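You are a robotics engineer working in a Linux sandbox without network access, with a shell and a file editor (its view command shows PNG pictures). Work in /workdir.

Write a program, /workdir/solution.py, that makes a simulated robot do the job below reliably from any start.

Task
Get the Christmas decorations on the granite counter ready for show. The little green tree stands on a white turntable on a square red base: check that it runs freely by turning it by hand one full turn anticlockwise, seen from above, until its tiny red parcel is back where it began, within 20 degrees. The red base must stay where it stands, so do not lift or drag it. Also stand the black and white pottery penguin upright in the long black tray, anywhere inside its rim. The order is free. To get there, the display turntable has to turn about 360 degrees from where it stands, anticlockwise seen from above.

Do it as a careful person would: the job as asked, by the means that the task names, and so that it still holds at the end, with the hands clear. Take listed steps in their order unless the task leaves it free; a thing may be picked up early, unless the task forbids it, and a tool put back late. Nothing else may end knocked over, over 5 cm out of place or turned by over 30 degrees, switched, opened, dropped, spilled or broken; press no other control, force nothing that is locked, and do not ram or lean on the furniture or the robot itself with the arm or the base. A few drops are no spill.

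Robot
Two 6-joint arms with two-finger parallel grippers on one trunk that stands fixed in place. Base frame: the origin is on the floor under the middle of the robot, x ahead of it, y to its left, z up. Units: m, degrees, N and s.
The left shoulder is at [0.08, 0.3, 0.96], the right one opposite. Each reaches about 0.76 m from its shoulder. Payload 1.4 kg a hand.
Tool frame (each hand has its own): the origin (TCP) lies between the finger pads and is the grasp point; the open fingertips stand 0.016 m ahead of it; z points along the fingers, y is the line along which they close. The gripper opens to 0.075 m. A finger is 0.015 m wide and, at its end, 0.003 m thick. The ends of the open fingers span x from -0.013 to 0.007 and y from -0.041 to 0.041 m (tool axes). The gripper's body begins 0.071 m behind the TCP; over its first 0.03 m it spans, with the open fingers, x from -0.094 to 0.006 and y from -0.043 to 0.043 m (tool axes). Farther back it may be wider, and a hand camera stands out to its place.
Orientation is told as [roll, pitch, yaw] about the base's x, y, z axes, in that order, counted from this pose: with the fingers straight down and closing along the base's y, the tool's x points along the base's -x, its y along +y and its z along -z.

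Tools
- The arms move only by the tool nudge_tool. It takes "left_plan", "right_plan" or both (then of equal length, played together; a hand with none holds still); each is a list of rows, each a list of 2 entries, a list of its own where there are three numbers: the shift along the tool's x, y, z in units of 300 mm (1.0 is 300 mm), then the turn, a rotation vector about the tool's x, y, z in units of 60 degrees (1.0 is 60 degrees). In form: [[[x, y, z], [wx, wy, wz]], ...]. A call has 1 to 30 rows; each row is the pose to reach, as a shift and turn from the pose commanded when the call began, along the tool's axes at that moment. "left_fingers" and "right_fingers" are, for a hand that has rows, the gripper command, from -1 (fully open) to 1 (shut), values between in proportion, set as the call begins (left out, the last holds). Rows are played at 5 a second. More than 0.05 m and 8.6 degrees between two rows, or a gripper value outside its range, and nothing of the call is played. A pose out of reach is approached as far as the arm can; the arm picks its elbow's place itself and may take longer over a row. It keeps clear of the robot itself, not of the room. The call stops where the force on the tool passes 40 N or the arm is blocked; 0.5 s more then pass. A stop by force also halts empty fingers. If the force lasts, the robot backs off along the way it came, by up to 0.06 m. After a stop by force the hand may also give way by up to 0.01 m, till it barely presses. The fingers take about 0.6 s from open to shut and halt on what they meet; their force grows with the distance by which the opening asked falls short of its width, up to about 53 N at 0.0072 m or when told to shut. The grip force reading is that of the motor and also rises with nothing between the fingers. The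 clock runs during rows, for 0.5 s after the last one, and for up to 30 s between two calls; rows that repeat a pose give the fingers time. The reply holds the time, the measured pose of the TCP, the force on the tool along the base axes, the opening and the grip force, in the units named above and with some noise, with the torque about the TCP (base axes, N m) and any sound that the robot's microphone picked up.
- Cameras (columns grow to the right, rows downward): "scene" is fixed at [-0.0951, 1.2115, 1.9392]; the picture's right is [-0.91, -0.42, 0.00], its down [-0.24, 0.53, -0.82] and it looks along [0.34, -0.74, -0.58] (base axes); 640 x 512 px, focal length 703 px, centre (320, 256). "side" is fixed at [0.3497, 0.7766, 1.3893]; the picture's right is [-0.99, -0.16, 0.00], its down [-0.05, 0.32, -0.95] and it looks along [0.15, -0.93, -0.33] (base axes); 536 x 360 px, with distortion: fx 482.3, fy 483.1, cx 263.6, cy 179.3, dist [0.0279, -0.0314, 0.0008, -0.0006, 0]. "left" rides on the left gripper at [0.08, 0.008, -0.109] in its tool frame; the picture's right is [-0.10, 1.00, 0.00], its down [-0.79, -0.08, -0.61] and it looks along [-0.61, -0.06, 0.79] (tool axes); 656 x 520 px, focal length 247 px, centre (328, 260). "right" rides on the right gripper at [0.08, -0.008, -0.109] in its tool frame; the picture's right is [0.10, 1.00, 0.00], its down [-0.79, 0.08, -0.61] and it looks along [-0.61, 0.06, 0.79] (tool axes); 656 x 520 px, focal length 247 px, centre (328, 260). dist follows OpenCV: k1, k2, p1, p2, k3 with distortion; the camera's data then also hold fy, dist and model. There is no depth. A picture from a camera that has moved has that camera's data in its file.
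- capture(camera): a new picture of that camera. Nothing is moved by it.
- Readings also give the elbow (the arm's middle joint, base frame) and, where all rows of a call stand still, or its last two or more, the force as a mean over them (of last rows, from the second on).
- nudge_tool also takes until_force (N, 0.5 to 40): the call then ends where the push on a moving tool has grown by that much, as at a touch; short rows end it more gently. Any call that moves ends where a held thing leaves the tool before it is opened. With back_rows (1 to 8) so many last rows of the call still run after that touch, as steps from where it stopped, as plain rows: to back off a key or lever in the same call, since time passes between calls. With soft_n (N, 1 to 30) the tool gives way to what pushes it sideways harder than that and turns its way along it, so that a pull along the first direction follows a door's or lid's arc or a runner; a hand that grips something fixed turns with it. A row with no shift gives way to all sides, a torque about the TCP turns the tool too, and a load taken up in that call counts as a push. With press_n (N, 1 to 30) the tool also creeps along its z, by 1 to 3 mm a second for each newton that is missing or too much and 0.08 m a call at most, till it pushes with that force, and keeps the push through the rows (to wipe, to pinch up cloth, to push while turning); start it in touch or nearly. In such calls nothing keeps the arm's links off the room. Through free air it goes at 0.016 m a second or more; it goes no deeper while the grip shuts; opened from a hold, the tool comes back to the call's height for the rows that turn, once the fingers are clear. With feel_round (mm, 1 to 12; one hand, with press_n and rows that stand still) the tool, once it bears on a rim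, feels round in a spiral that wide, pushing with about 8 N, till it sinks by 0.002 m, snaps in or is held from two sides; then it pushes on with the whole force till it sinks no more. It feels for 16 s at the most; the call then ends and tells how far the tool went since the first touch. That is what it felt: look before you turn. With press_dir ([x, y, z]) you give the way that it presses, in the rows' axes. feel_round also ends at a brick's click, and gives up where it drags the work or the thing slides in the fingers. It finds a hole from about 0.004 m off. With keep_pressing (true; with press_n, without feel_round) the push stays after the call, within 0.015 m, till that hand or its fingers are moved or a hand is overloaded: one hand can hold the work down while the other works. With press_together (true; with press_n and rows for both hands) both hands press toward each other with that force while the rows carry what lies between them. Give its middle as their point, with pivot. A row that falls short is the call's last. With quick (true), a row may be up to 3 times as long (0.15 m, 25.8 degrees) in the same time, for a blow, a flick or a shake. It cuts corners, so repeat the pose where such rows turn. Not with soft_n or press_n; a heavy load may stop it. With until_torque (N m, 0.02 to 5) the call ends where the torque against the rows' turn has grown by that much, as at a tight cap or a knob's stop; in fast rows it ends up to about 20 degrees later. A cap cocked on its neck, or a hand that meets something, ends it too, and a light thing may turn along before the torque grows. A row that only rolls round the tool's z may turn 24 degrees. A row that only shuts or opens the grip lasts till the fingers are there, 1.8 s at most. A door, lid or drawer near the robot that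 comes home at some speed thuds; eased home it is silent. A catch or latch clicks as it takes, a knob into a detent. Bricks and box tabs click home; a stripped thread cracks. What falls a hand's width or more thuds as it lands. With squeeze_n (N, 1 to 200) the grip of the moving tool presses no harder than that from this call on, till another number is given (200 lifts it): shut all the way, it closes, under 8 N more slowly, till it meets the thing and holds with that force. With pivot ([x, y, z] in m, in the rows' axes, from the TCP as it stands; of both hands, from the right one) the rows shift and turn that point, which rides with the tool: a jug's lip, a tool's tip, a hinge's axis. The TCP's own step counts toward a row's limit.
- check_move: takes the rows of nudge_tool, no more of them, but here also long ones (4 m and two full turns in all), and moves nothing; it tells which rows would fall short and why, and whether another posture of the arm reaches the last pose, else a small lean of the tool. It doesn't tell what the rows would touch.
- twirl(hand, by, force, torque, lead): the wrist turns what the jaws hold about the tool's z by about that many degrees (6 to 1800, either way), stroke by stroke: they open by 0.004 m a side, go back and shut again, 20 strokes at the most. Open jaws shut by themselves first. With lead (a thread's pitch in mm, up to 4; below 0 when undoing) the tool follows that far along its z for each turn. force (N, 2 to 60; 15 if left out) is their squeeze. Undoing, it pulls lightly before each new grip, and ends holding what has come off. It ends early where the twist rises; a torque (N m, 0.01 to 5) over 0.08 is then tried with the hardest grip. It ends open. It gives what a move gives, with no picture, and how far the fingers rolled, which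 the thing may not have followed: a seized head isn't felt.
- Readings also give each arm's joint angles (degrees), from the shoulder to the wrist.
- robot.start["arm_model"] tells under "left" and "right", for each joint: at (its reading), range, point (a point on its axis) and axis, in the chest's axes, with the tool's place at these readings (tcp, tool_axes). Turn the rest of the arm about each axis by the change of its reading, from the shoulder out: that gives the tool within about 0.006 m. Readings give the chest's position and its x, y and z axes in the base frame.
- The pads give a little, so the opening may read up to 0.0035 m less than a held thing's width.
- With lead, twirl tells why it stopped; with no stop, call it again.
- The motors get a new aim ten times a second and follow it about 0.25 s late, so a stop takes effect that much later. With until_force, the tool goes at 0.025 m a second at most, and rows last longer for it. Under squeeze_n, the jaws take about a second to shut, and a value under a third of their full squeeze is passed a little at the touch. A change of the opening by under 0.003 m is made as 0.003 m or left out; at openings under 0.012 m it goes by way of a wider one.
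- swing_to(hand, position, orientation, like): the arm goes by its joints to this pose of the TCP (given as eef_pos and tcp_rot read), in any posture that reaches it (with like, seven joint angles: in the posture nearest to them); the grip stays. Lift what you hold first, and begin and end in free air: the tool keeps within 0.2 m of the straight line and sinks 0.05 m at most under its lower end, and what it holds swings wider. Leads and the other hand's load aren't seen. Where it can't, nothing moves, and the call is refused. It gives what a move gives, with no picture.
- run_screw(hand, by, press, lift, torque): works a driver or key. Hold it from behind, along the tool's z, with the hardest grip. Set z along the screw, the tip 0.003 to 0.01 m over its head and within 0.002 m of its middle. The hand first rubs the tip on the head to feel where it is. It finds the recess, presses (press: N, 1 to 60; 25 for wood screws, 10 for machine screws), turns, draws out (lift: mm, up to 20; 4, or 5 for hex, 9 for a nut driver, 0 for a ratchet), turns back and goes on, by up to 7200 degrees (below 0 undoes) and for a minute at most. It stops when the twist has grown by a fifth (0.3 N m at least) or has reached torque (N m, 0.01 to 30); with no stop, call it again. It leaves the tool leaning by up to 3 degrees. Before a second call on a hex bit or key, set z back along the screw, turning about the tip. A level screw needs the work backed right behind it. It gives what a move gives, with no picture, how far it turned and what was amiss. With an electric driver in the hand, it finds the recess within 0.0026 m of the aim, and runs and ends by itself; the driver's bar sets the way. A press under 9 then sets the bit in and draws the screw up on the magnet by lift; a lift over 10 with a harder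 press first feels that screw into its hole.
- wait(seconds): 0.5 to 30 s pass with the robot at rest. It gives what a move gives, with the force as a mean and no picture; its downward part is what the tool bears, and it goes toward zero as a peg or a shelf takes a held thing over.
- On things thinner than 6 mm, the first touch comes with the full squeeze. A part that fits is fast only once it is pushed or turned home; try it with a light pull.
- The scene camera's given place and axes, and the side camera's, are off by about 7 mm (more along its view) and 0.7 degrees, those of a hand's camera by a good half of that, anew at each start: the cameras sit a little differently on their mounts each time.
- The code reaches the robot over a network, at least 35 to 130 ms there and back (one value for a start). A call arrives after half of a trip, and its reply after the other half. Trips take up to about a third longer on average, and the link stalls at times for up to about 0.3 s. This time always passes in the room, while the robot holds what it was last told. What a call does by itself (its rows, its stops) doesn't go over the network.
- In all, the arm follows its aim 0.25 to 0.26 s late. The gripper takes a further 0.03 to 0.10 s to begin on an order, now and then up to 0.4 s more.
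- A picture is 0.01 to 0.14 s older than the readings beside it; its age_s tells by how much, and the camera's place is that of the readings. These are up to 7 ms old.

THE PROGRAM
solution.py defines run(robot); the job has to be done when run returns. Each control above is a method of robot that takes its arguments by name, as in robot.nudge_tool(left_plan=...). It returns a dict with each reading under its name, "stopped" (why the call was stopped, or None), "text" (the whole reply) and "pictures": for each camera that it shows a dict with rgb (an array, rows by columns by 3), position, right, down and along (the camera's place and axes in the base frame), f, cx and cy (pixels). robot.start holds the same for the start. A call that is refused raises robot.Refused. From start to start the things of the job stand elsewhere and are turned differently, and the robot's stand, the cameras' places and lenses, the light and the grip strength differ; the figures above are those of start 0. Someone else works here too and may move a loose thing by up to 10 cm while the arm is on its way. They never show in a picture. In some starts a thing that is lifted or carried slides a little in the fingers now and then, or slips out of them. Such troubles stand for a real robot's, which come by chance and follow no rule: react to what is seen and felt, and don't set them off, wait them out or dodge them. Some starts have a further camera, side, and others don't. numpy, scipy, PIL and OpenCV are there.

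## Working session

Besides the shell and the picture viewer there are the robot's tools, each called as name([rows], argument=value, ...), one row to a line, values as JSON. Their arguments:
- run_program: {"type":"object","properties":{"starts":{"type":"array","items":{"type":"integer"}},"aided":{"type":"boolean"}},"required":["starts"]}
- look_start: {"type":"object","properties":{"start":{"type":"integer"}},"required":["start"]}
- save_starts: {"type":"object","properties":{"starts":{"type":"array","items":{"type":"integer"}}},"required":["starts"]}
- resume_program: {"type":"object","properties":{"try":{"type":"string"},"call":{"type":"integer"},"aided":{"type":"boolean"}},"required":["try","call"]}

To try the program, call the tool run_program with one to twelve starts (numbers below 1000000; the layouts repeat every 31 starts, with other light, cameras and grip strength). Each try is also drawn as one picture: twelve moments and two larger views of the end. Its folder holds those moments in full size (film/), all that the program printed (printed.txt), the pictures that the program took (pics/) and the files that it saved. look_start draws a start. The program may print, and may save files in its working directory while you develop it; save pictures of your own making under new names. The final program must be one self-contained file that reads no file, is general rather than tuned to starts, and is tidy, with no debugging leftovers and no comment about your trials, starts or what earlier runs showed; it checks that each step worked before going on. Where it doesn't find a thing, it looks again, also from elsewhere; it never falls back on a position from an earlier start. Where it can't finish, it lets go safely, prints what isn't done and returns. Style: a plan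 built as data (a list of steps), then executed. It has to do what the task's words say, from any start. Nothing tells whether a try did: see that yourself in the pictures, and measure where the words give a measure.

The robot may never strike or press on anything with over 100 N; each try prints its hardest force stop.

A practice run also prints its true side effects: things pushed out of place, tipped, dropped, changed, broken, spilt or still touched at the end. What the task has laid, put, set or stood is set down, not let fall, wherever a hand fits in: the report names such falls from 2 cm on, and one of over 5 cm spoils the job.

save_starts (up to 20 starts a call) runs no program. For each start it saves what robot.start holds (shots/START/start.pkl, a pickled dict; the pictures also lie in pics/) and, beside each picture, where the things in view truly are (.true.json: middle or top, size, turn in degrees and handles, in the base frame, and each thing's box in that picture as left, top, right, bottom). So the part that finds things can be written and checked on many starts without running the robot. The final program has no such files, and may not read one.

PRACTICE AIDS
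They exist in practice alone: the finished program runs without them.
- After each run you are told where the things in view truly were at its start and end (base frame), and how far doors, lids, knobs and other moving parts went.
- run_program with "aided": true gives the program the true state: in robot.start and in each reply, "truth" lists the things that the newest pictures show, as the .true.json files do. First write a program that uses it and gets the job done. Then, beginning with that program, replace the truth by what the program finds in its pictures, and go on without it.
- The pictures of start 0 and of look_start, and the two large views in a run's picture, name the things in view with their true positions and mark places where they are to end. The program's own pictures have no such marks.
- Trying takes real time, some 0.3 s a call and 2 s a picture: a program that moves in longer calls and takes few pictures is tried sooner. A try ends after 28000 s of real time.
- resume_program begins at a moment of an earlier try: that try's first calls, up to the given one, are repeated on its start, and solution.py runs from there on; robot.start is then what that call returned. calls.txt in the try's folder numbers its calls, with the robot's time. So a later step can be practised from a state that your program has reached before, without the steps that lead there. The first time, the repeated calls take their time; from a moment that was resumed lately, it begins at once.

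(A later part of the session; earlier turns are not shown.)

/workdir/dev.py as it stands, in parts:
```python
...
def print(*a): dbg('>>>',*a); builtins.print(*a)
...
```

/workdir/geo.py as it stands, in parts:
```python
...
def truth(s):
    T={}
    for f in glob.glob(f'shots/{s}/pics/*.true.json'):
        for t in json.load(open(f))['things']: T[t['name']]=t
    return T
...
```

```bash
cd /workdir && ls runs | tail -30; cat runs/008_*7/out.txt | cut -c1-230 | head -150
```

```text
003_start0
004_start1
004_start11
004_start13
004_start14
004_start16
004_start20
004_start26
004_start3
004_start30
004_start5
004_start7
004_start8
005_start1
006_start1
006_start11
006_start16
006_start26
007_start1
008_start1
008_start11
008_start16
008_start26
008_start5
008_start7
#1 t=2.0 find_display/seek/bring l at [0.3137 0.2701 0.9995] dip 80 az -2 lag [ 3.7  0.1 -0.5] [-0.2 -0.1 -0.5] F [1.9, 0.5, 1.3] w 0.0 g 41.7 el 102.4 
#2 t=4.4 find_display/seek/bring l at [0.38   0.2401 1.145 ] dip 46 az -5 lag [ 0.   0.1 -5. ] [-0.3  1.2  0.3] F [-0.3, 1.1, -1.3] w 0.0 g 41.4 el 82.9 
    find tree display: [0.6016 0.0679 0.9392] tilt 3 q 0.98 l 0.83 | true [0.6, 0.08, 0.959] -90.0 0
#4 t=7.5 reach_tree/bring l at [0.4905 0.0502 1.1412] dip 34 az 12 lag [-1.2  2.2  3.1] [-0.6 -0.3 -0.5] F [-3.8, 5.3, -4.6] w 0.0744 g 0.1 el 37.0 
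    find tree display: [0.5978 0.0713 0.931 ] tilt 2 q 0.97 l 0.67 | true [0.6, 0.08, 0.959] -90.0 0
#6 t=9.0 reach_tree l at [0.5518 0.0667 1.0935] dip 36 az 13 lag [-1.7  1.8  4.4] [-0.3 -0.6  0.3] F [1.1, -1.8, 1.3] w 0.0744 g 0.0 el 37.2 
    find tree display: [0.6012 0.0761 0.9328] tilt 2 q 0.97 l 0.60 | true [0.6, 0.08, 0.959] -90.0 0
#8 t=11.0 reach_tree l at [0.5961 0.0805 1.0616] dip 36 az 14 lag [-3.1  0.6  3.1] [-0.2  0.2  0.3] F [-6.3, 3.5, -2.7] w 0.0744 g 0.1 el 32.2 
    find tree display: [0.602  0.0783 0.934 ] tilt 2 q 0.96 l 0.54 | true [0.6, 0.08, 0.959] -90.0 0
    TURNED 0.0 true 0.0 base [0.6, 0.08, 0.959] 0
#10 t=15.0 turn_round/stroke/swing l at [0.5999 0.0839 1.064 ] dip 33 az -57 lag [-1.  -0.9  4.5] [ 0.  -0.5  0.2] F [-9.7, 0.7, -4.2] w 0.0744 g 0.0 el 38.9 
    find tree display: [0.5993 0.0799 0.9378] tilt 2 q 0.93 l 0.54 | true [0.6, 0.08, 0.959] -90.0 0
#12 t=16.1 turn_round/stroke l at [0.5985 0.084  1.0636] dip 33 az -58 lag [ 0.5 -2.3  0.2] [-0.1 -0.1  0.2] F [-3.8, 0.1, -1.7] w 0.0744 g 0.0 el 38.8 
#13 t=20.1 turn_round/stroke l at [0.5983 0.0846 1.0655] dip 33 az -58 lag [ 0.3 -1.7  2.1] [ 0.  -0.2  0.2] F [6.1, -1.6, 5.0] w 0.0355 g 11.0 el 38.6 
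#14 t=23.9 turn_round/stroke/swing l at [0.5993 0.0797 1.0615] dip 36 az 12 lag [-0.5 -2.3  1.9] [-0.6 -0.1 -0.9] F [1.0, -0.5, -0.1] w 0.0355 g 10.6 el 33.5 
#15 t=25.9 turn_round/stroke l at [0.5999 0.0804 1.0612] dip 36 az 13 lag [ 0.1 -1.6  1.6] [-0.5  0.1 -0.4] F [3.4, -2.1, 2.2] w 0.0744 g 0.2 el 31.7 
    find tree display: [0.6011 0.0764 0.9343] tilt 2 q 0.96 l 0.54 | true [0.6, 0.08, 0.959] -90.0 0
    TURNED 68.6 true 71.6 base [0.6, 0.08, 0.959] 0
#17 t=30.0 turn_round/stroke/swing l at [0.5991 0.0825 1.0652] dip 33 az -58 lag [-0.9 -0.4  5.3] [-0.  -0.5  0.2] F [-8.1, 0.4, -3.3] w 0.0744 g 0.0 el 37.1 
    find tree display: [0.5992 0.0797 0.9377] tilt 2 q 0.95 l 0.54 | true [0.6, 0.08, 0.959] -90.0 0
#19 t=31.1 turn_round/stroke l at [0.5992 0.0852 1.0656] dip 33 az -58 lag [ 1.4 -0.9  2.3] [ 0.  -0.2  0.2] F [1.8, -0.4, 0.8] w 0.0744 g 0.1 el 37.0 
#20 t=35.1 turn_round/stroke l at [0.5974 0.0852 1.0649] dip 33 az -59 lag [-0.4 -0.9  1.6] [-0.1 -0.2 -0.3] F [-1.4, 0.4, -0.1] w 0.0355 g 10.6 el 37.8 
#21 t=38.9 turn_round/stroke/swing l at [0.5987 0.0799 1.0609] dip 36 az 12 lag [-0.2 -0.2  0.9] [-0.3  0.2 -0.8] F [-6.6, 4.1, 0.6] w 0.0355 g 10.7 el 33.1 
#22 t=41.5 turn_round/stroke l at [0.5991 0.0808 1.0614] dip 36 az 12 lag [0.2 0.7 1.4] [-0.3  0.2 -0.8] F [1.1, -0.1, -0.2] w 0.0744 g 0.0 el 33.1 
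    find tree display: [0.6009 0.0768 0.9345] tilt 2 q 0.98 l 0.54 | true [0.599, 0.08, 0.959] -90.0 0
    TURNED 142.9 true 144.8 base [0.599, 0.08, 0.959] 0
#24 t=45.6 turn_round/stroke/swing l at [0.599  0.0829 1.0642] dip 33 az -58 lag [-0.8 -0.5  4.2] [-0.  -0.4  0.3] F [-11.1, 2.2, -4.7] w 0.0744 g 0.0 el 38.9 
    find tree display: [0.5989 0.0793 0.9376] tilt 2 q 0.91 l 0.54 | true [0.599, 0.08, 0.959] -90.0 0
#26 t=46.8 turn_round/stroke l at [0.5981 0.0842 1.0641] dip 33 az -58 lag [ 0.6 -1.6  1. ] [-0.1 -0.   0.3] F [-2.8, -0.1, -1.5] w 0.0744 g 0.0 el 38.6 
#27 t=50.9 turn_round/stroke l at [0.5986 0.0841 1.0637] dip 33 az -58 lag [ 1.1 -1.7  0.6] [-0.1 -0.1 -0.2] F [-6.8, 1.2, -4.9] w 0.0355 g 13.2 el 38.1 
#28 t=54.8 turn_round/stroke/swing l at [0.5992 0.0801 1.0597] dip 35 az 13 lag [ 0.5 -0.5 -0.4] [-0.  -0.3 -0.8] F [-5.1, 4.1, -4.1] w 0.0353 g 13.4 el 35.3 
#29 t=56.8 turn_round/stroke l at [0.5995 0.0805 1.0598] dip 35 az 13 lag [ 0.8 -0.1 -0.3] [ 0.  -0.3 -0.8] F [1.6, -0.8, 1.8] w 0.0749 g 0.1 el 35.3 
    find tree display: [0.5992 0.0762 0.9342] tilt 2 q 0.92 l 0.54 | true [0.598, 0.08, 0.959] -91.0 0
    TURNED 218.4 true 219.9 base [0.598, 0.08, 0.959] 0
#31 t=60.9 turn_round/stroke/swing l at [0.5964 0.0827 1.0639] dip 33 az -56 lag [-1.7 -0.   4.1] [-0.  -0.5  0.4] F [-12.7, 1.1, -5.7] w 0.0749 g 0.0 el 43.7 
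    find tree display: [0.5975 0.0799 0.9378] tilt 2 q 0.94 l 0.54 | true [0.598, 0.08, 0.959] -91.0 0
#33 t=62.1 turn_round/stroke l at [0.5957 0.0855 1.0638] dip 33 az -56 lag [-0.4 -0.7  0.4] [ 0.  -0.1  0.3] F [4.0, -1.1, 1.1] w 0.0749 g 0.0 el 43.4 
#34 t=66.3 turn_round/stroke l at [0.5962 0.0857 1.0644] dip 33 az -57 lag [ 0.1 -0.5  1. ] [-0.3 -0.3  0.1] F [1.5, -0.5, 1.1] w 0.0358 g 9.5 el 43.4 
#35 t=70.1 turn_round/stroke/swing l at [0.5972 0.0798 1.0609] dip 36 az 12 lag [ 0.1 -0.2  1. ] [-0.2 -0.2 -1. ] F [-6.5, 3.7, 0.0] w 0.0355 g 9.3 el 36.3 
#36 t=72.5 turn_round/stroke l at [0.5977 0.0807 1.061 ] dip 36 az 12 lag [0.6 0.7 1.1] [-0.2 -0.2 -1. ] F [-3.4, 1.7, -2.3] w 0.0744 g 0.0 el 36.2 
    find tree display: [0.5993 0.0767 0.9343] tilt 2 q 0.96 l 0.54 | true [0.598, 0.08, 0.959] -91.0 0
    TURNED 289.8 true 290.9 base [0.598, 0.08, 0.959] 0
#38 t=76.7 turn_round/stroke/swing l at [0.5969 0.0826 1.0632] dip 33 az -56 lag [-1.2 -0.6  3.3] [-0.1 -0.5  0.2] F [-13.4, 1.1, -5.8] w 0.0744 g 0.0 el 44.4 
    find tree display: [0.5972 0.0801 0.9375] tilt 2 q 0.93 l 0.54 | true [0.598, 0.08, 0.959] -91.0 0
#40 t=77.8 turn_round/stroke l at [0.5959 0.0849 1.0633] dip 33 az -56 lag [ 0.  -1.3  0.2] [-0.2  0.   0.2] F [-6.4, -0.1, -2.9] w 0.0744 g 0.1 el 44.0 
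#41 t=81.8 turn_round/stroke l at [0.5956 0.0864 1.0661] dip 33 az -56 lag [-0.3  0.2  3. ] [ 0.1 -0.2  0.1] F [-0.2, 0.1, 0.6] w 0.0353 g 13.6 el 43.0 
#42 t=85.6 turn_round/stroke/swing l at [0.5965 0.0802 1.0622] dip 36 az 12 lag [-0.6 -0.3  2.2] [-0.5 -0.  -0.9] F [-6.0, 3.9, -0.4] w 0.0353 g 13.3 el 35.7 
#43 t=88.6 turn_round/stroke l at [0.5965 0.0808 1.0622] dip 36 az 12 lag [-0.6  0.3  2.2] [-0.5 -0.  -1. ] F [0.0, 1.1, -0.2] w 0.0749 g 0.1 el 35.6 
    find tree display: [0.5993 0.077  0.9343] tilt 2 q 0.95 l 0.54 | true [0.598, 0.08, 0.959] -91.0 0
    TURNED 362.0 true 362.5 base [0.598, 0.08, 0.959] 0
>>> The turntable has turned by 362 degrees; its base is 3 mm from where it stood.
#45 t=90.2 withdraw l at [0.5965 0.0808 1.0622] dip 36 az 12 lag [-0.6  0.3  2.2] [-0.5 -0.  -1. ] F [-0.1, 0.8, -0.8] w 0.0749 g 0.1 el 35.6 
#46 t=92.5 withdraw l at [0.5318 0.0672 1.1296] dip 35 az 13 lag [-0.3  0.9  3. ] [-0.4 -0.4 -0.4] F [-5.2, 3.5, -3.4] w 0.0749 g 0.1 el 21.0 
#47 t=96.0 withdraw/park_all/park l at [0.3115 0.2709 1.0046] dip 79 az 1 lag [1.5 0.9 4.6] [ 0.2 -0.9 -0.2] F [0.4, -1.4, 1.6] w 0.0749 g 0.0 el 102.2 
#48 t=98.0 survey/seek/bring r at [ 0.3105 -0.2088  0.9956] dip 81 az -0 lag [ 0.5  1.2 -4.4] [-0.1  0.8  0.4] F [1.4, -1.0, -1.5] w 0.0 g 35.8 el 100.3 
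#49 t=100.6 survey/seek/bring r at [ 0.3789 -0.1709  1.1447] dip 46 az 12 lag [-1.1 -0.9 -5.3] [-0.2  1.2 -0.3] F [-0.5, 0.1, -1.2] w 0.0 g 36.0 el 79.3 
    find penguin: [ 0.7486 -0.16    0.93  ] tilt 1 q 0.97 l 0.76 head in tool [-184.3  -66.   333.5] | true [0.727, -0.164, 0.994] -98.0 0
    find tray: [ 0.6031 -0.2304  0.9331] tilt 2 q 0.90 l 0.81 | true [0.6, -0.235, 0.945] -90.0 0
    find tree display: [0.6048 0.0857 0.9445] tilt 2 q 0.98 l 0.78 | true [0.598, 0.08, 0.959] -91.0 0
    GRASP right az 2 dip 18 clear 0.144 penguin [ 0.7364 -0.1606  0.9347] place [ 0.6041 -0.1589  0.9398]
#51 t=105.3 survey/bring r at [ 0.4449 -0.2122  1.1572] dip 45 az 7 lag [0.3 0.8 0.7] [ 0.1 -0.2 -0.1] F [-3.5, -0.6, -4.3] w 0.0 g 36.1 el 66.4 
    find penguin: [ 0.7462 -0.1594  0.9337] tilt 1 q 0.96 l 0.76 head in tool [-128.1   16.2  302. ] | true [0.727, -0.164, 0.994] -98.0 0
    find tray: [ 0.6059 -0.2309  0.9354] tilt 2 q 0.89 l 0.83 | true [0.6, -0.235, 0.945] -90.0 0
    GRASP right az 2 dip 18 clear 0.144 penguin [ 0.7388 -0.1605  0.9369] place [ 0.6068 -0.159   0.942 ]
#53 t=110.5 reach_head r at [ 0.6373 -0.1693  1.1009] dip 19 az 2 lag [-3.8 -2.2 -1.1] [-0.1  0.8 -0.1] F [-5.1, -2.7, -1.7] w 0.0535 g 0.0 el 74.3 
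    find penguin: [ 0.7343 -0.157   0.9382] tilt 2 q 0.82 l 0.51 head in tool [ 26.5   4.5 112.1] | true [0.727, -0.164, 0.994] -98.0 0
#55 t=112.0 reach_head r at [ 0.6773 -0.1613  1.068 ] dip 18 az 2 lag [-3.2  0.9  1.7] [ 0.1  0.4 -0.2] F [-5.0, -0.2, -1.2] w 0.0535 g 0.0 el 67.4 
    find penguin: [ 0.733  -0.161   0.9382] tilt 2 q 0.75 l 0.64 head in tool [ 9.  -6.1 61.7] | true [0.727, -0.164, 0.994] -98.0 0
    BEAK 0 -10
#57 t=114.8 reach_head r at [ 0.7294 -0.1627  1.0435] dip 18 az 2 lag [-1.8  2.3  6.3] [ 0.4 -0.6 -0.3] F [-8.6, -2.0, -2.5] w 0.0535 g 0.1 el 49.6 
    find penguin: [ 0.7335 -0.162   0.9386] tilt 2 q 0.50 l 0.43 head in tool [ 2.3 -3.3  3.4] | true [0.727, -0.164, 0.994] -98.0 0
#59 t=116.0 reach_head r at [ 0.7301 -0.1642  1.0414] dip 18 az 3 lag [-1.8  3.8 10.2] [ 0.6 -1.  -0.1] F [-7.7, -1.1, -2.4] w 0.0535 g 0.1 el 49.6 
    find penguin: [ 0.7338 -0.1622  0.9376] tilt 3 q 0.50 l 0.44 head in tool [ 2.3 -2.5  0.5] | true [0.727, -0.164, 0.994] -98.0 0
#61 t=117.2 reach_head r at [ 0.7296 -0.1647  1.0338] dip 18 az 3 lag [-0.3  5.7  7.5] [ 0.5 -0.9  0.5] F [-4.3, 0.1, 1.3] w 0.0535 g 0.0 el 50.9 
    find penguin: [ 0.7334 -0.1628  0.9395] tilt 2 q 0.51 l 0.37 head in tool [-8.2 -1.7  1.4] | true [0.727, -0.164, 0.994] -98.0 0
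#63 t=118.3 reach_head r at [ 0.7292 -0.165   1.0339] dip 19 az 3 lag [-2.8  7.1  2.9] [0.2 0.  0.9] F [-8.5, -1.1, -2.6] w 0.0535 g 0.0 el 49.1 
    find penguin: [ 0.7335 -0.1629  0.9393] tilt 2 q 0.52 l 0.36 head in tool [-7.8 -1.9  1.4] | true [0.727, -0.164, 0.994] -98.0 0
#65 t=120.4 grip r at [ 0.7304 -0.1675  1.0343] dip 19 az 3 lag [-1.6  4.6  3.3] [0.3 0.1 0.8] F [-7.7, -0.7, -0.3] w 0.0413 g 27.1 el 48.3 
    find penguin: [ 0.7328 -0.1623  0.9398] tilt 3 q 0.47 l 0.30 head in tool [-7.9  0.4  1.5] | true [0.728, -0.164, 0.995] -99.0 0
#67 t=123.8 lift r at [ 0.7333 -0.1672  1.0878] dip 16 az 3 lag [-1.8  0.1  5.1] [ 0.5 -0.4  0.1] F [13.7, 3.6, 5.6] w 0.0 g 41.2 el 35.9 stopped in row 7 (right hand): the held thing left the tool; the commanded pose is now the m
>>> Lift: the right arm stopped short: stopped in row 7 (right hand): the held thing left the tool; the commanded pose is now the measured one.
#68 t=125.8 withdraw/lift r at [ 0.7268 -0.1685  1.1437] dip 12 az 3 lag [-1.5  0.4  7.3] [ 0.3 -0.7  0.1] F [-3.0, -0.5, -0.6] w 0.0 g 41.9 el 17.7 
>>> Lift: the penguin is not in the fingers.
#69 t=127.6 withdraw/let_go r at [ 0.7257 -0.1607  1.1439] dip 12 az 4 lag [-2.6  8.2  7.5] [ 0.3 -0.8  1.1] F [-2.3, 0.9, -0.1] w 0.0658 g 0.1 el 16.3 
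#70 t=129.6 withdraw/let_go r at [ 0.6533 -0.1718  1.1668] dip 14 az 3 lag [ 3.   0.5 -7.3] [-0.5  1.   0.2] F [5.5, 1.4, 3.8] w 0.066 g 0.0 el 58.0 
#71 t=133.8 withdraw/park_all/park r at [ 0.3105 -0.2084  1.0029] dip 79 az -1 lag [0.5 1.6 2.9] [-0.2 -0.8  0.5] F [-0.3, 0.2, 1.2] w 0.066 g 0.1 el 99.6 
#72 t=137.2 survey/seek/bring r at [ 0.3106 -0.2088  1.0028] dip 79 az 0 lag [0.6 1.2 2.8] [ 0.  -0.7  0.1] F [-0.2, 0.9, 2.0] w 0.0 g 12.9 el 99.7 
#73 t=139.8 survey/seek/bring r at [ 0.3787 -0.1711  1.1457] dip 46 az 12 lag [-1.3 -1.1 -4.3] [-0.2  1.4 -0.3] F [0.1, -1.6, -0.9] w 0.0 g 14.1 el 78.8 
    find penguin: [ 0.7471 -0.1563  0.9313] tilt 2 q 0.92 l 0.83 head in tool [-186.   -62.9  332.9] | true [0.729, -0.162, 0.994] -105.0 0
    find tray: [ 0.6033 -0.2293  0.9337] tilt 2 q 0.91 l 0.82 | true [0.6, -0.235, 0.945] -90.0 0
    find tree display: [0.6042 0.0871 0.9449] tilt 3 q 0.97 l 0.67 | true [0.598, 0.08, 0.959] -91.0 0
    GRASP right az 2 dip 18 clear 0.143 penguin [ 0.7362 -0.1572  0.9359] place [ 0.6041 -0.1561  0.9406]
#75 t=145.0 survey/bring r at [ 0.4431 -0.2115  1.1573] dip 45 az 6 lag [-1.7 -0.2  0.2] [ 0.  -0.2 -0.2] F [-3.2, -0.9, -4.0] w 0.0 g 13.5 el 66.8 
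    find penguin: [ 0.7468 -0.1575  0.933 ] tilt 2 q 0.93 l 0.78 head in tool [-130.5   16.3  305.6] | true [0.729, -0.162, 0.994] -105.0 0
    find tray: [ 0.6054 -0.2308  0.9352] tilt 2 q 0.90 l 0.84 | true [0.6, -0.235, 0.945] -90.0 0
    GRASP right az 12 dip 18 clear 0.167 penguin [ 0.7388 -0.1588  0.9366] place [ 0.6064 -0.1572  0.9418]
#77 t=150.7 reach_head r at [ 0.6394 -0.1827  1.1014] dip 18 az 12 lag [-4.7  0.4  0.2] [-0.2  0.6 -0.3] F [-5.7, -0.3, -1.8] w 0.0542 g 0.1 el 76.3 
    find penguin: [ 0.7347 -0.1585  0.9383] tilt 2 q 0.86 l 0.46 head in tool [ 27.3  -0.4 112.5] | true [0.729, -0.162, 0.994] -105.0 0
#79 t=152.3 reach_head r at [ 0.6775 -0.1732  1.0666] dip 19 az 12 lag [-4.6 -0.2  0.4] [-0.2  0.7 -0.2] F [-6.0, 0.0, -2.5] w 0.0542 g 0.0 el 69.8 
    find penguin: [ 0.7317 -0.1584  0.9385] tilt 2 q 0.80 l 0.32 head in tool [ 7.3 -0.4 61.5] | true [0.729, -0.162, 0.994] -105.0 0
    BEAK 0 -29
#81 t=155.1 reach_head r at [ 0.7278 -0.1601  1.0467] dip 19 az 13 lag [-2.5  1.7  9.1] [ 0.2 -0.5  0.2] F [-9.0, -1.9, -2.5] w 0.054 g 0.0 el 46.4 
    find penguin: [ 0.7339 -0.1599  0.9396] tilt 5 q 0.57 l 0.29 head in tool [ 6.2 -3.9 -0.4] | true [0.729, -0.162, 0.994] -105.0 0
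#83 t=156.4 reach_head r at [ 0.728  -0.161   1.0345] dip 19 az 13 lag [1.3 5.3 5.2] [ 0.3 -0.9  0.5] F [-2.2, 0.3, -0.8] w 0.0542 g 0.1 el 49.4 
    find penguin: [ 0.7333 -0.1609  0.9403] tilt 3 q 0.41 l 0.44 head in tool [-9.1 -5.5  3.3] | true [0.729, -0.162, 0.994] -105.0 0
#85 t=157.5 reach_head r at [ 0.7261 -0.1627  1.0349] dip 21 az 13 lag [-5.9  8.2  0.8] [0.3 0.3 1.2] F [-9.2, 0.0, -2.3] w 0.054 g 0.0 el 46.9 
    find penguin: [ 0.7335 -0.1619  0.9396] tilt 2 q 0.43 l 0.37 head in tool [-8.9 -4.8  5.1] | true [0.729, -0.162, 0.994] -105.0 0
#87 t=158.6 reach_head r at [ 0.7263 -0.1629  1.0352] dip 22 az 13 lag [-12.6  11.5  -2.6] [0.4 2.5 1.9] F [-14.2, -0.7, -1.7] w 0.054 g 0.1 el 43.8 
    find penguin: [ 0.7348 -0.162   0.9396] tilt 2 q 0.47 l 0.38 head in tool [-8.9 -5.   5.6] | true [0.729, -0.162, 0.995] -105.0 0
#89 t=159.8 reach_head r at [ 0.7283 -0.1618  1.0364] dip 22 az 13 lag [-18.1  16.2  -4.9] [0.4 4.2 2.3] F [-1.9, 2.5, 4.9] w 0.054 g 0.1 el 43.1 
>>> Reach head: can't get the fingers round the penguin's head.
#90 t=161.3 withdraw/let_go r at [ 0.7281 -0.1547  1.0379] dip 21 az 14 lag [-18.3  23.3  -3.4] [0.8 4.1 3.3] F [-13.7, 0.7, -0.3] w 0.0655 g 0.1 el 42.0 
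#91 t=163.3 withdraw/let_go r at [ 0.6726 -0.1898  1.0759] dip 19 az 11 lag [ 1.3  1.9 -9.4] [0.5 1.2 0.5] F [7.1, 0.4, 1.9] w 0.066 g 0.1 el 70.6 
#92 t=167.5 withdraw/park_all/park r at [ 0.3113 -0.2081  1.0041] dip 79 az -0 lag [1.3 1.9 4.1] [-0.1 -1.   0.4] F [-1.1, -1.9, -0.6] w 0.066 g 0.0 el 99.4 
#93 t=170.9 survey/seek/bring r at [ 0.3109 -0.2083  1.0031] dip 80 az 0 lag [0.9 1.7 3.1] [ 0.  -0.5  0.2] F [0.4, 0.5, 1.3] w 0.0 g 15.1 el 99.5 
#94 t=173.5 survey/seek/bring r at [ 0.3802 -0.1696  1.1475] dip 46 az 12 lag [ 0.2  0.4 -2.5] [ 0.2  1.1 -0.4] F [-1.0, -1.2, -2.2] w 0.0 g 15.1 el 78.4 
    find penguin: [ 0.7469 -0.1562  0.9312] tilt 2 q 0.94 l 0.84 head in tool [-179.9  -64.   332.6] | true [0.729, -0.161, 0.994] -104.0 0
    find tray: [ 0.6031 -0.2293  0.9331] tilt 2 q 0.89 l 0.81 | true [0.6, -0.235, 0.945] -90.0 0
    find tree display: [0.6042 0.0862 0.9443] tilt 2 q 0.98 l 0.70 | true [0.598, 0.08, 0.959] -91.0 0
    GRASP right az 2 dip 18 clear 0.142 penguin [ 0.738  -0.1568  0.9344] place [ 0.6043 -0.1551  0.9397]
#96 t=178.2 survey/bring r at [ 0.4434 -0.2124  1.1582] dip 45 az 6 lag [-1.4 -1.5  1.8] [-0.   0.  -0.4] F [-3.1, 0.4, -4.6] w 0.0 g 14.7 el 66.0 
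    find penguin: [ 0.748  -0.1566  0.9318] tilt 2 q 0.93 l 0.80 head in tool [-131.4   19.6  308. ] | true [0.729, -0.161, 0.994] -104.0 0
    find tray: [ 0.6055 -0.231   0.9349] tilt 2 q 0.89 l 0.85 | true [0.6, -0.235, 0.945] -90.0 0
    GRASP right az 12 dip 18 clear 0.165 penguin [ 0.7386 -0.1581  0.9365] place [ 0.6066 -0.1564  0.9416]
#98 t=184.0 reach_head r at [ 0.6389 -0.1815  1.1003] dip 19 az 12 lag [-5.   0.6 -0.7] [-0.1  0.9 -0.1] F [-5.8, -1.4, -1.3] w 0.0545 g 0.1 el 76.3 
    find penguin: [ 0.7342 -0.1572  0.9385] tilt 2 q 0.83 l 0.45 head in tool [ 25.7  -0.7 112.1] | true [0.729, -0.161, 0.994] -104.0 0
#100 t=185.7 reach_head r at [ 0.6766 -0.1724  1.0668] dip 18 az 13 lag [-4.9 -0.6  0.5] [0.  0.6 0.1] F [-5.6, -1.4, -1.2] w 0.0545 g 0.2 el 70.3 
    find penguin: [ 0.7314 -0.1568  0.9388] tilt 2 q 0.80 l 0.34 head in tool [ 7.4 -0.2 61.7] | true [0.729, -0.161, 0.994] -104.0 0
    BEAK 0 -28
#102 t=188.4 reach_head r at [ 0.7276 -0.1598  1.0458] dip 19 az 13 lag [-1.9  0.6  8. ] [ 0.3 -0.6  0.3] F [-8.9, -1.3, -1.2] w 0.0542 g 0.1 el 47.0 
    find penguin: [ 0.7326 -0.1589  0.9386] tilt 4 q 0.50 l 0.27 head in tool [ 5.7 -3.5  1. ] | true [0.729, -0.161, 0.994] -104.0 0
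#104 t=189.5 reach_head r at [ 0.7262 -0.1614  1.033 ] dip 20 az 13 lag [-1.2  2.7  3.4] [ 0.2 -0.   0.5] F [3.9, 1.2, 2.4] w 0.0545 g 0.1 el 49.0 
    find penguin: [ 0.7325 -0.1594  0.9399] tilt 3 q 0.45 l 0.34 head in tool [-10.3  -4.2   3.3] | true [0.729, -0.161, 0.994] -104.0 0
#106 t=190.6 reach_head r at [ 0.727  -0.1617  1.0344] dip 21 az 13 lag [-5.9  5.8 -1. ] [0.1 1.2 0.9] F [-11.2, -1.5, -2.8] w 0.0542 g 0.1 el 46.1 
    find penguin: [ 0.7346 -0.1603  0.9398] tilt 2 q 0.44 l 0.37 head in tool [-9.2 -4.3  4.2] | true [0.729, -0.161, 0.994] -104.0 0
#108 t=191.8 reach_head r at [ 0.729  -0.1599  1.0359] dip 21 az 13 lag [-9.9 10.8 -4. ] [0.2 2.3 1.5] F [-16.7, -2.0, -4.3] w 0.054 g 0.0 el 44.3 
    find penguin: [ 0.7341 -0.161   0.9394] tilt 2 q 0.45 l 0.36 head in tool [-6.8 -5.8  2.9] | true [0.729, -0.161, 0.995] -104.0 0
#110 t=192.9 reach_head r at [ 0.7297 -0.1603  1.0365] dip 21 az 13 lag [-13.7  15.5  -6. ] [0.3 3.5 2.2] F [-15.1, 1.2, -1.7] w 0.054 g 0.0 el 43.6 
>>> Reach head: can't get the fingers round the penguin's head.
#111 t=194.4 withdraw/let_go r at [ 0.7296 -0.1536  1.0385] dip 20 az 14 lag [-13.8  22.2  -4. ] [0.3 2.9 2.7] F [-7.1, 2.6, 0.8] w 0.0658 g 0.1 el 43.4 
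#112 t=196.4 withdraw/let_go r at [ 0.6705 -0.186   1.0802] dip 18 az 11 lag [ 2.   4.1 -6.4] [0.3 0.9 0.5] F [5.1, 0.3, 1.1] w 0.066 g 0.0 el 70.5 
#113 t=200.7 withdraw/park_all/park r at [ 0.3098 -0.2092  1.0035] dip 79 az -0 lag [-0.2  0.8  3.5] [-0.2 -0.6  0.7] F [0.1, 0.4, 0.3] w 0.066 g 0.1 el 99.6 
#114 t=204.0 survey/seek/bring r at [ 0.31   -0.2096  1.0034] dip 79 az -0 lag [0.  0.4 3.4] [-0.1 -0.5  0.1] F [-0.1, -0.5, 1.8] w 0.0 g 10.9 el 99.6 
#115 t=206.6 survey/seek/bring r at [ 0.3791 -0.1711  1.1443] dip 46 az 12 lag [-0.9 -1.1 -5.7] [ 0.   1.5 -0.3] F [0.9, -0.7, -2.0] w 0.0 g 10.5 el 79.0 
    find penguin: [ 0.746  -0.1554  0.9314] tilt 1 q 0.94 l 0.72 head in tool [-186.2  -62.2  329.7] | true [0.729, -0.161, 0.994] -104.0 0
    find tray: [ 0.6029 -0.229   0.9333] tilt 2 q 0.89 l 0.83 | true [0.6, -0.235, 0.945] -90.0 0
    find tree display: [0.6035 0.0871 0.9445] tilt 2 q 0.97 l 0.68 | true [0.598, 0.08, 0.959] -91.0 0
    GRASP right az 2 dip 18 clear 0.142 penguin [ 0.7349 -0.1562  0.9352] place [ 0.6037 -0.155   0.9402]
#117 t=211.5 survey/bring r at [ 0.4443 -0.2105  1.1572] dip 45 az 7 lag [-0.1  0.3  0.5] [ 0.  -0.1 -0.1] F [-2.3, 0.2, -2.3] w 0.0 g 10.9 el 66.3 
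    find penguin: [ 0.7461 -0.1564  0.9334] tilt 2 q 0.94 l 0.78 head in tool [-129.4   16.1  303. ] | true [0.729, -0.161, 0.994] -104.0 0
```

```bash
cd /workdir && cat t9.py; cat geo.py | head -60; cat ds.py
```

```text
from off import *
rows=[]; Q=[]; F=[]
rng=np.random.default_rng(0)
for pat in ('004_*','006_*','008_*'):
  for dd,L in logs(pat):
    st=pickle.load(open(dd+'/start.pkl','rb')); cal=cals(st); p=None
    L=L[-2:] if pat[2]=='4' else [e for e in L if any(k in e[0] for k in('reach_head','grip','lift','carry','set_down')) or e[0]=='reach'][:9]
    for e in L:
        v=mkview(e[2],e[1],cal[e[1]]); q=find(v,PENGUIN,p); T=tr(e[2],'pottery penguin')
        if q is None or np.linalg.norm(q.p[:2]-T['centre'][:2])>.05: print('miss',dd,e[3]); continue
        p=q; d=np.linalg.norm(p.to_base([0,0,.06])-v.camera.p)
        for col,s,n in outline(v,PENGUIN,p):
            px=v.project(p.to_base(s)); t,k=v.edges(col,px,n,5)
            for a,b,c in zip(s,((t-px)*n).sum(1)*d/v.focal,k):
                if c>8: rows.append((col=='red',np.hypot(*a[:2]),a[2],b))
        Q.append((d,fit(v,PENGUIN,p,(2,)).quality,likeness_at(v,PENGUIN,p)))
        s=fit(v,PENGUIN,p.shifted(v.camera.R[:,0]*[1,1,0]*rng.choice([-1,1])*rng.uniform(.04,.09)),(9,6,4,3,2,2)); F.append((s.quality,likeness_at(v,PENGUIN,s.pose)))
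R=np.array(rows)
for z in np.arange(0,.125,.005):
    m=(R[:,0]==0)&(R[:,2]>=z)&(R[:,2]<z+.005)&(R[:,1]<.0305); w=(R[:,0]==0)&(R[:,2]>=z)&(R[:,2]<z+.005)&(R[:,1]>=.0305)
    print(f"{z:.3f} n {m.sum()} med {1000*np.median(R[m,3]):.2f} iqr {1000*np.subtract(*np.percentile(R[m,3],[75,25])):.2f}", f"wing {w.sum()} {1000*np.median(R[w,3]):.2f}" if w.sum()>20 else '')
m=R[:,0]==1; print('scarf',1000*np.percentile(R[m,3],[25,50,75]))
print(np.percentile(Q,[0,5,25,50,100],axis=0)); print(np.percentile(F,[50,90,98,100],axis=0))
import pickle, numpy as np, cv2, json, glob
def load(s): return pickle.load(open(f'shots/{s}/start.pkl','rb'))
def truth(s):
    T={}
    for f in glob.glob(f'shots/{s}/pics/*.true.json'):
        for t in json.load(open(f))['things']: T[t['name']]=t
    return T
def ray(p,u,v):
    d=np.array(p['along'])+np.array(p['right'])*(u-p['cx'])/p['f']+np.array(p['down'])*(v-p['cy'])/p.get('fy',p['f'])
    return np.array(p['position']),d/np.linalg.norm(d)
def onplane(p,u,v,val,ax=2):
    o,d=ray(p,u,v); return o+d*(val-o[ax])/d[ax]
def proj(p,X):
    X=np.asarray(X,float)-p['position']; z=X@np.array(p['along'])
    return np.stack([p['cx']+p['f']*(X@np.array(p['right']))/z,p['cy']+p.get('fy',p['f'])*(X@np.array(p['down']))/z],-1)
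def grid(img,k=2,step=50):
    im=cv2.resize(img,None,fx=k,fy=k,interpolation=cv2.INTER_CUBIC)
    for x in range(0,img.shape[1],step):
        cv2.line(im,(x*k,0),(x*k,im.shape[0]),(0,255,255),1); cv2.putText(im,str(x),(x*k+2,12),0,0.4,(255,255,255))
    for y in range(0,img.shape[0],step):
        cv2.line(im,(0,y*k),(im.shape[1],y*k),(0,255,255),1); cv2.putText(im,str(y),(2,y*k+12),0,0.4,(255,255,255))
    return im
import pickle,glob,numpy as np,cv2
def logs(pat):
    for d in sorted(glob.glob(f'/workdir/runs/{pat}'),key=lambda d:(d.split('_start')[0],int(d.split('start')[1]))):
        try: yield d,pickle.load(open(d+'/log.pkl','rb'))
        except FileNotFoundError: pass
def tr(r,name):
    for x in r.get('truth') or []:
        if x['name']==name: return x
def sheet(ims,out,cols=4,size=None):
    h=max(i.shape[0] for i in ims);w=max(i.shape[1] for i in ims)
    W=np.zeros((h*((len(ims)+cols-1)//cols),w*cols,3),np.uint8)
    for k,i in enumerate(ims): W[(k//cols)*h:(k//cols)*h+i.shape[0],(k%cols)*w:(k%cols)*w+i.shape[1]]=i
    cv2.imwrite(out,W[...,::-1])
```

View /workdir/start0/pics/000_scene.png

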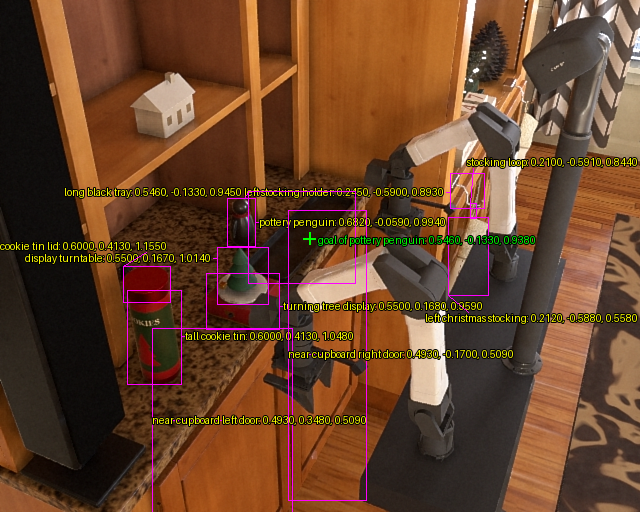

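```bash
cd /workdir && ls runs/008_start7 runs/008_start7/film | head -40; python - <<'E'
from ds import *
for s in range(31):
    T=truth(s); p=T['pottery penguin']; t=T['long black tray']; d=T['turning tree display']
    print(s,'pen',p['centre'][:2],p['yaw'],'tray',t['centre'][:2],t['yaw'],'disp',d['centre'][:2],d['yaw'])
print(T.keys())
E
```

```text
runs/008_start7:
calls.txt
film
film.png
log.pkl
out.txt
pics
printed.txt
solution.py
start.pkl

runs/008_start7/film:
00_0s.png
01_20s.png
02_39s.png
03_57s.png
04_77s.png
05_96s.png
06_126s.png
07_155s.png
08_184s.png
09_219s.png
10_258s.png
11_289s.pngTraceback (most recent call last):
  File "<stdin>", line 3, in <module>
NameError: name 'truth' is not defined
```

```bash
cd /workdir && python - <<'E'
from geo import *
for s in range(31):
    T=truth(s); p=T['pottery penguin']; t=T['long black tray']; d=T['turning tree display']
    print(s,'pen',p['centre'][:2],p['yaw'],'tray',t['centre'][:2],t['yaw'],'disp',d['centre'][:2],d['yaw'])
print(T.keys())
E
cat runs/008_start16/out.txt | cut -c1-250 | sed -n '/survey/,$p' | head -70
```

```text
0 pen [0.682, -0.059] 82.0 tray [0.546, -0.133] 88.0 disp [0.55, 0.168] -90.0
1 pen [0.648, -0.027] -120.0 tray [0.55, -0.045] -90.0 disp [0.55, 0.27] -90.0
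2 pen [0.675, -0.042] -90.0 tray [0.55, -0.112] -90.0 disp [0.55, 0.203] -90.0
3 pen [0.669, 0.001] -107.0 tray [0.55, -0.013] -90.0 disp [0.55, 0.302] -90.0
4 pen [0.675, 0.027] 74.0 tray [0.55, -0.029] -90.0 disp [0.55, 0.286] -90.0
5 pen [0.683, -0.006] -171.0 tray [0.55, -0.057] -90.0 disp [0.55, 0.258] -90.0
6 pen [0.678, 0.005] -160.0 tray [0.55, -0.047] -90.0 disp [0.55, 0.268] -90.0
7 pen [0.727, -0.164] -98.0 tray [0.6, -0.235] -90.0 disp [0.6, 0.08] -90.0
8 pen [0.686, -0.092] 51.0 tray [0.545, -0.044] -92.0 disp [0.55, 0.241] -90.0
9 pen [0.686, -0.08] -147.0 tray [0.55, -0.162] -90.0 disp [0.55, 0.153] -90.0
10 pen [0.686, -0.007] 142.0 tray [0.545, -0.06] -94.0 disp [0.55, 0.269] -90.0
11 pen [0.673, -0.154] -163.0 tray [0.55, -0.245] -90.0 disp [0.55, 0.07] -90.0
12 pen [0.685, -0.123] -77.0 tray [0.55, -0.224] -90.0 disp [0.55, 0.091] -90.0
13 pen [0.721, 0.054] -89.0 tray [0.588, -0.1] 89.0 disp [0.6, 0.29] -90.0
14 pen [0.686, 0.021] 72.0 tray [0.541, 0.051] 94.0 disp [0.55, 0.328] -90.0
15 pen [0.678, -0.039] -47.0 tray [0.55, 0.007] -90.0 disp [0.55, 0.322] -90.0
16 pen [0.668, 0.09] -9.0 tray [0.55, -0.043] -90.0 disp [0.55, 0.272] -90.0
17 pen [0.648, -0.118] -120.0 tray [0.55, -0.137] -90.0 disp [0.55, 0.178] -90.0
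18 pen [0.68, -0.033] 149.0 tray [0.55, -0.038] -90.0 disp [0.55, 0.277] -90.0
19 pen [0.677, -0.034] -122.0 tray [0.55, -0.1] -90.0 disp [0.55, 0.215] -90.0
20 pen [0.689, -0.13] 46.0 tray [0.55, -0.21] -90.0 disp [0.55, 0.105] -90.0
21 pen [0.729, -0.127] 21.0 tray [0.6, -0.161] -90.0 disp [0.6, 0.154] -90.0
22 pen [0.668, -0.05] -100.0 tray [0.55, -0.057] -90.0 disp [0.55, 0.258] -90.0
23 pen [0.688, -0.072] 92.0 tray [0.55, -0.192] -90.0 disp [0.55, 0.123] -90.0
24 pen [0.708, -0.114] -166.0 tray [0.58, -0.135] -90.0 disp [0.58, 0.18] -90.0
25 pen [0.739, -0.152] 169.0 tray [0.6, -0.158] -90.0 disp [0.6, 0.157] -90.0
26 pen [0.738, -0.011] -157.0 tray [0.59, 0.008] -89.0 disp [0.6, 0.332] -90.0
27 pen [0.655, 0.019] 91.0 tray [0.55, -0.044] -90.0 disp [0.55, 0.271] -90.0
28 pen [0.676, 0.068] 120.0 tray [0.55, -0.026] -90.0 disp [0.55, 0.289] -90.0
29 pen [0.648, -0.06] -120.0 tray [0.55, -0.078] -90.0 disp [0.55, 0.237] -90.0
30 pen [0.67, -0.129] 80.0 tray [0.55, -0.082] -90.0 disp [0.55, 0.233] -90.0
dict_keys(['display turntable', 'pottery penguin', 'black tray', 'left stocking holder', 'turning display switch', 'turning tree display', 'stocking loop', 'long black tray', 'tall cookie tin', 'left christmas stocking', 'cookie tin lid', 'near cupboard left door'])
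#48 t=95.8 survey/seek/bring r at [ 0.3094 -0.2105  0.9947] dip 81 az 1 lag [-0.6 -0.5 -5.3] [0.1 1.1 0.2] F [0.3, -0.6, -2.2] w 0.0 g 44.7 el 100.6 
#49 t=98.4 survey/seek/bring r at [ 0.3797 -0.1709  1.1447] dip 46 az 12 lag [-0.3 -0.9 -5.3] [ 0.1  1.3 -0.2] F [-0.4, -2.5, -2.1] w 0.0 g 44.3 el 79.1 
    find penguin: [0.686  0.1074 0.9405] tilt 2 q 0.86 l 0.72 head in tool [-184.3  208.7  319.8] | true [0.668, 0.09, 0.994] -9.0 0
    find tray: [ 0.5586 -0.04    0.9435] tilt 1 q 0.88 l 0.63 | true [0.55, -0.043, 0.945] -90.0 0
    find tree display: [0.5542 0.2756 0.94  ] tilt 2 q 0.97 l 0.83 | true [0.549, 0.271, 0.959] -90.0 0
    GRASP left az 2 dip 26 clear 0.095 penguin [0.6758 0.0993 0.9434] place [0.5579 0.0701 0.9465]
#51 t=103.4 survey/bring/park r at [ 0.3124 -0.2099  1.0039] dip 79 az 0 lag [2.4 0.1 3.9] [ 0.  -1.1  0.3] F [-0.1, 0.7, 1.5] w 0.0 g 44.8 el 99.5 
#52 t=108.8 survey/bring l at [0.3108 0.2695 1.0005] dip 79 az 0 lag [ 0.8 -0.5  0.5] [ 0.1 -0.6 -0.3] F [0.0, 0.0, 1.3] w 0.0 g 45.5 el 103.1 
#53 t=111.9 survey/bring l at [0.4041 0.0641 1.1632] dip 45 az -18 lag [-1.8 -0.  -1.8] [-0.2  0.2  0.3] F [-3.3, 3.1, -5.3] w 0.0 g 45.4 el 53.8 
    find penguin: [0.6805 0.0948 0.9316] tilt 1 q 0.84 l 0.82 head in tool [-89.3 113.1 271.8] | true [0.668, 0.09, 0.994] -9.0 0
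    find tray: [ 0.5572 -0.0392  0.933 ] tilt 1 q 0.86 l 0.73 | true [0.55, -0.043, 0.945] -90.0 0
    GRASP left az 2 dip 24 clear 0.080 penguin [0.6757 0.095  0.9334] place [0.5572 0.0707 0.9387]
#55 t=116.5 reach_head l at [0.5795 0.0879 1.1156] dip 24 az 1 lag [-4.4 -3.1  6.1] [-0.5 -0.4 -0.5] F [-0.5, -0.3, 1.5] w 0.0543 g 0.0 el 65.3 
    find penguin: [0.6674 0.0968 0.9353] tilt 1 q 0.76 l 0.57 head in tool [ 34.9   6.1 114.1] | true [0.668, 0.09, 0.994] -9.0 0
#57 t=118.0 reach_head l at [0.6142 0.0942 1.0738] dip 26 az 2 lag [-3.5 -0.3  2.4] [ 0.1 -0.3  0.4] F [-2.8, 1.1, -0.2] w 0.0543 g 0.1 el 61.9 
    find penguin: [0.6612 0.1877 0.9356] tilt 1 q 0.68 l 0.74 head in tool [11.3 91.2 63.3] | true [0.661, 0.182, 0.994] -7.0 0
>>> Reach head: the penguin is no longer where it stood.
#59 t=120.7 withdraw/let_go l at [0.6137 0.0935 1.0744] dip 26 az 2 lag [-4. -1.  3.] [ 0.  -0.3  0.3] F [-0.3, -0.6, 1.0] w 0.0661 g 0.1 el 61.9 
#60 t=122.9 withdraw/let_go l at [0.5508 0.0904 1.1245] dip 27 az 2 lag [ 4.6 -1.6 -2.8] [-0.2 -0.  -0. ] F [4.0, -2.3, 2.4] w 0.0661 g 0.1 el 66.6 
#61 t=126.5 withdraw/park_all/park l at [0.3127 0.2693 1.0026] dip 79 az 1 lag [ 2.7 -0.7  2.6] [ 0.2 -0.8 -0.2] F [1.2, -1.7, 3.1] w 0.0661 g 0.0 el 102.3 
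#62 t=127.5 survey/seek/bring r at [ 0.3117 -0.2105  1.0029] dip 79 az -0 lag [ 1.7 -0.5  2.9] [-0.1 -0.9  0.2] F [-0.4, -0.3, 1.1] w 0.0 g 44.5 el 99.7 
#63 t=130.0 survey/seek/bring r at [ 0.3804 -0.1711  1.1436] dip 46 az 12 lag [ 0.4 -1.1 -6.4] [ 0.1  1.4 -0.3] F [-0.2, -0.2, -3.5] w 0.0 g 44.2 el 79.3 
    find penguin: [0.69   0.2054 0.9366] tilt 4 q 0.82 l 0.43 head in tool [-196.8  309.1  335.9] | true [0.661, 0.182, 0.994] -7.0 0
    find tray: [ 0.5452 -0.0393  0.9528] tilt 2 q 0.81 l 0.95 | true [0.55, -0.043, 0.945] -90.0 0
    find tree display: [0.5549 0.2749 0.9398] tilt 2 q 0.97 l 0.96 | true [0.549, 0.271, 0.959] -90.0 0
    GRASP left az -2 dip 26 clear 0.021 penguin [0.6538 0.1784 0.9456] place [0.5457 0.0707 0.9551]
#65 t=134.5 survey/bring/park r at [ 0.3127 -0.2102  1.0038] dip 79 az 1 lag [ 2.7 -0.2  3.8] [ 0.  -1.   0.5] F [0.8, 1.1, 2.4] w 0.0 g 44.5 el 99.4 
#66 t=139.5 survey/bring l at [0.3123 0.2697 1.0018] dip 79 az 1 lag [ 2.3 -0.3  1.8] [ 0.3 -0.6 -0.1] F [0.5, -0.5, 1.8] w 0.0 g 6.6 el 102.5 
#67 t=142.7 survey/bring l at [0.3929 0.0662 1.1742] dip 45 az -18 lag [-0.5  0.5  0.2] [-0.5  0.2  0.4] F [0.7, 0.9, -0.9] w 0.0 g 6.2 el 51.7 
    find penguin: [0.6684 0.1894 0.9328] tilt 3 q 0.78 l 0.76 head in tool [-64.8 203.3 260.2] | true [0.661, 0.182, 0.994] -7.0 0
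    find tray: [ 0.5566 -0.0386  0.9336] tilt 1 q 0.85 l 0.77 | true [0.55, -0.043, 0.945] -90.0 0
    GRASP left az 22 dip 26 clear 0.040 penguin [0.664  0.1891 0.936 ] place [0.5562 0.0713 0.9396]
#69 t=147.3 reach_head l at [0.5775 0.1513 1.1151] dip 27 az 22 lag [-4.1 -1.2  0.3] [ 0.3  0.5 -0.4] F [-5.6, 3.0, -4.2] w 0.0543 g 0.0 el 55.2 
    find penguin: [0.6619 0.1889 0.9351] tilt 1 q 0.70 l 0.68 head in tool [ 28.1   1.2 118.3] | true [0.661, 0.182, 0.994] -7.0 0
#71 t=148.8 reach_head l at [0.6119 0.1681 1.0777] dip 26 az 22 lag [-3.2 -0.8  6.8] [-0.  -0.6  0.4] F [-0.1, -1.7, 2.5] w 0.0543 g 0.1 el 60.5 
    find penguin: [0.6619 0.1878 0.9348] tilt 0 q 0.72 l 0.76 head in tool [13.5 -1.7 66.7] | true [0.661, 0.182, 0.994] -7.0 0
    BEAK -1 64
#73 t=151.5 reach_head l at [0.6583 0.1801 1.0364] dip 26 az 23 lag [-4.3 -1.   2.3] [0.2 0.1 0.1] F [-5.6, 1.8, -2.1] w 0.0665 g 0.0 el 53.4 
    find penguin: [0.6631 0.1853 0.9353] tilt 1 q 0.63 l 0.72 head in tool [-3.   4.5  5.3] | true [0.661, 0.182, 0.994] -7.0 0
#75 t=154.0 grip l at [0.6616 0.1791 1.0393] dip 26 az 22 lag [-1.  -2.   5.2] [-0.4 -0.9  0.3] F [-1.0, -0.3, 0.5] w 0.041 g 29.5 el 52.6 
    find penguin: [0.6608 0.1844 0.937 ] tilt 3 q 0.59 l 0.66 head in tool [-1.2  0.1  4.3] | true [0.663, 0.178, 0.996] -13.0 2
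#77 t=156.6 lift l at [0.6634 0.1775 1.0787] dip 24 az 22 lag [-2.4 -3.3 -8.4] [-0.2  1.3 -0.7] F [-4.9, 1.5, -1.6] w 0.0213 g 0.1 el 41.6 stopped in row 7 (left hand): the held thing left the tool; the commanded pose is now the measured one
>>> Lift: the left arm stopped short: stopped in row 7 (left hand): the held thing left the tool; the commanded pose is now the measured one.
#78 t=158.6 withdraw/lift l at [0.6623 0.1817 1.1305] dip 21 az 21 lag [-1.4  1.7  3.8] [-0.3 -0.4  0. ] F [-3.4, 1.2, -1.5] w 0.0 g 1.3 el 21.1 
>>> Lift: the penguin is not in the fingers.
#79 t=160.3 withdraw/let_go l at [0.6625 0.182  1.131 ] dip 21 az 21 lag [-1.2  2.   4.3] [-0.4 -0.3  0. ] F [-4.0, 1.3, -1.3] w 0.0657 g 0.0 el 19.0 
#80 t=162.3 withdraw/let_go l at [0.599  0.1537 1.1663] dip 22 az 22 lag [ 4.7  1.1 -9.1] [ 0.5  1.  -0.2] F [3.1, -0.2, -0.5] w 0.0657 g 0.1 el 32.8 
#81 t=165.9 withdraw/park_all/park l at [0.3108 0.2703 1.0045] dip 79 az 1 lag [0.8 0.3 4.5] [ 0.2 -0.7  0.1] F [-1.0, -0.4, -0.2] w 0.0657 g 0.1 el 102.3 
#82 t=166.9 survey/seek/bring r at [ 0.3123 -0.2103  1.0031] dip 79 az -0 lag [ 2.3 -0.3  3.1] [-0.1 -0.8  0.5] F [0.6, 0.0, -0.8] w 0.0 g 44.7 el 99.5 
#83 t=169.4 survey/seek/bring r at [ 0.379  -0.1713  1.1483] dip 46 az 12 lag [-1.  -1.3 -1.7] [-0.2  0.6  0.1] F [0.3, -0.9, -1.2] w 0.0 g 44.5 el 78.9 
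    find penguin: NONE | true [0.726, 0.281, 0.963] -27.0 99
    find tray: [ 0.5583 -0.0406  0.9437] tilt 1 q 0.90 l 0.75 | true [0.55, -0.043, 0.945] -90.0 0
#85 t=172.6 survey/seek/bring r at [ 0.3988 -0.0507  1.1752] dip 44 az 25 lag [-1.2 -0.7  5.2] [ 0.3 -1.   0.2] F [-2.5, -4.1, -4.8] w 0.0 g 44.4 el 50.5 
    find penguin: NONE | true [0.726, 0.281, 0.963] -27.0 99
    find tray: [ 0.5596 -0.0355  0.9455] tilt 0 q 0.90 l 0.60 | true [0.55, -0.043, 0.945] -90.0 0
#87 t=176.2 survey/seek/bring r at [ 0.4103 -0.1778  1.1238] dip 45 az 0 lag [0.3 2.2 3.8] [-0.3 -0.4  0.7] F [2.0, 2.7, 1.8] w 0.0 g 44.9 el 82.2 
    find penguin: NONE | true [0.726, 0.281, 0.963] -27.0 99
    find tray: [ 0.5469 -0.0409  0.9497] tilt 2 q 0.83 l 0.90 | true [0.55, -0.043, 0.945] -90.0 0
#89 t=180.6 survey/seek/bring/park r at [ 0.3123 -0.2102  1.0056] dip 78 az 0 lag [ 2.3 -0.2  5.6] [-0.1 -1.5  0.7] F [1.5, 1.2, 1.6] w 0.0 g 44.2 el 99.5 
#90 t=183.9 survey/seek/bring l at [0.3094 0.2702 1.0025] dip 80 az 1 lag [-0.6  0.2  2.5] [ 0.1 -0.1  0. ] F [-0.7, 0.0, -0.3] w 0.0 g 13.3 el 102.5 
#91 t=186.3 survey/seek/bring l at [0.3794 0.2415 1.1444] dip 47 az -5 lag [-0.6  1.5 -5.6] [-0.1  1.7  0.4] F [0.1, 1.4, -2.8] w 0.0 g 14.1 el 82.5 
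    find penguin: NONE | true [0.726, 0.281, 0.963] -27.0 99
    find tray: [ 0.5569 -0.0418  0.9248] tilt 2 q 0.87 l 0.84 | true [0.55, -0.043, 0.945] -90.0 0
#93 t=190.1 survey/seek/bring l at [0.4004 0.1221 1.1721] dip 45 az -20 lag [0.4 2.1 2.1] [-0.1 -0.1  0.2] F [-2.2, 3.1, -4.9] w 0.0 g 13.5 el 62.1 
    find penguin: NONE | true [0.726, 0.281, 0.963] -27.0 99
    find tray: [ 0.556  -0.0395  0.9313] tilt 2 q 0.83 l 0.80 | true [0.55, -0.043, 0.945] -90.0 0
#95 t=194.2 survey/seek/bring l at [0.3998 0.3013 1.12  ] dip 46 az 10 lag [-0.2  1.3  0. ] [0.2 0.8 0.1] F [2.5, -0.4, 3.0] w 0.0 g 13.8 el 89.2 
    find penguin: NONE | true [0.726, 0.281, 0.963] -27.0 99
    find tray: [ 0.5574 -0.0288  0.9227] tilt 2 q 0.82 l 0.23 | true [0.55, -0.043, 0.945] -90.0 0
>>> Survey: can't find the penguin and the tray.
```

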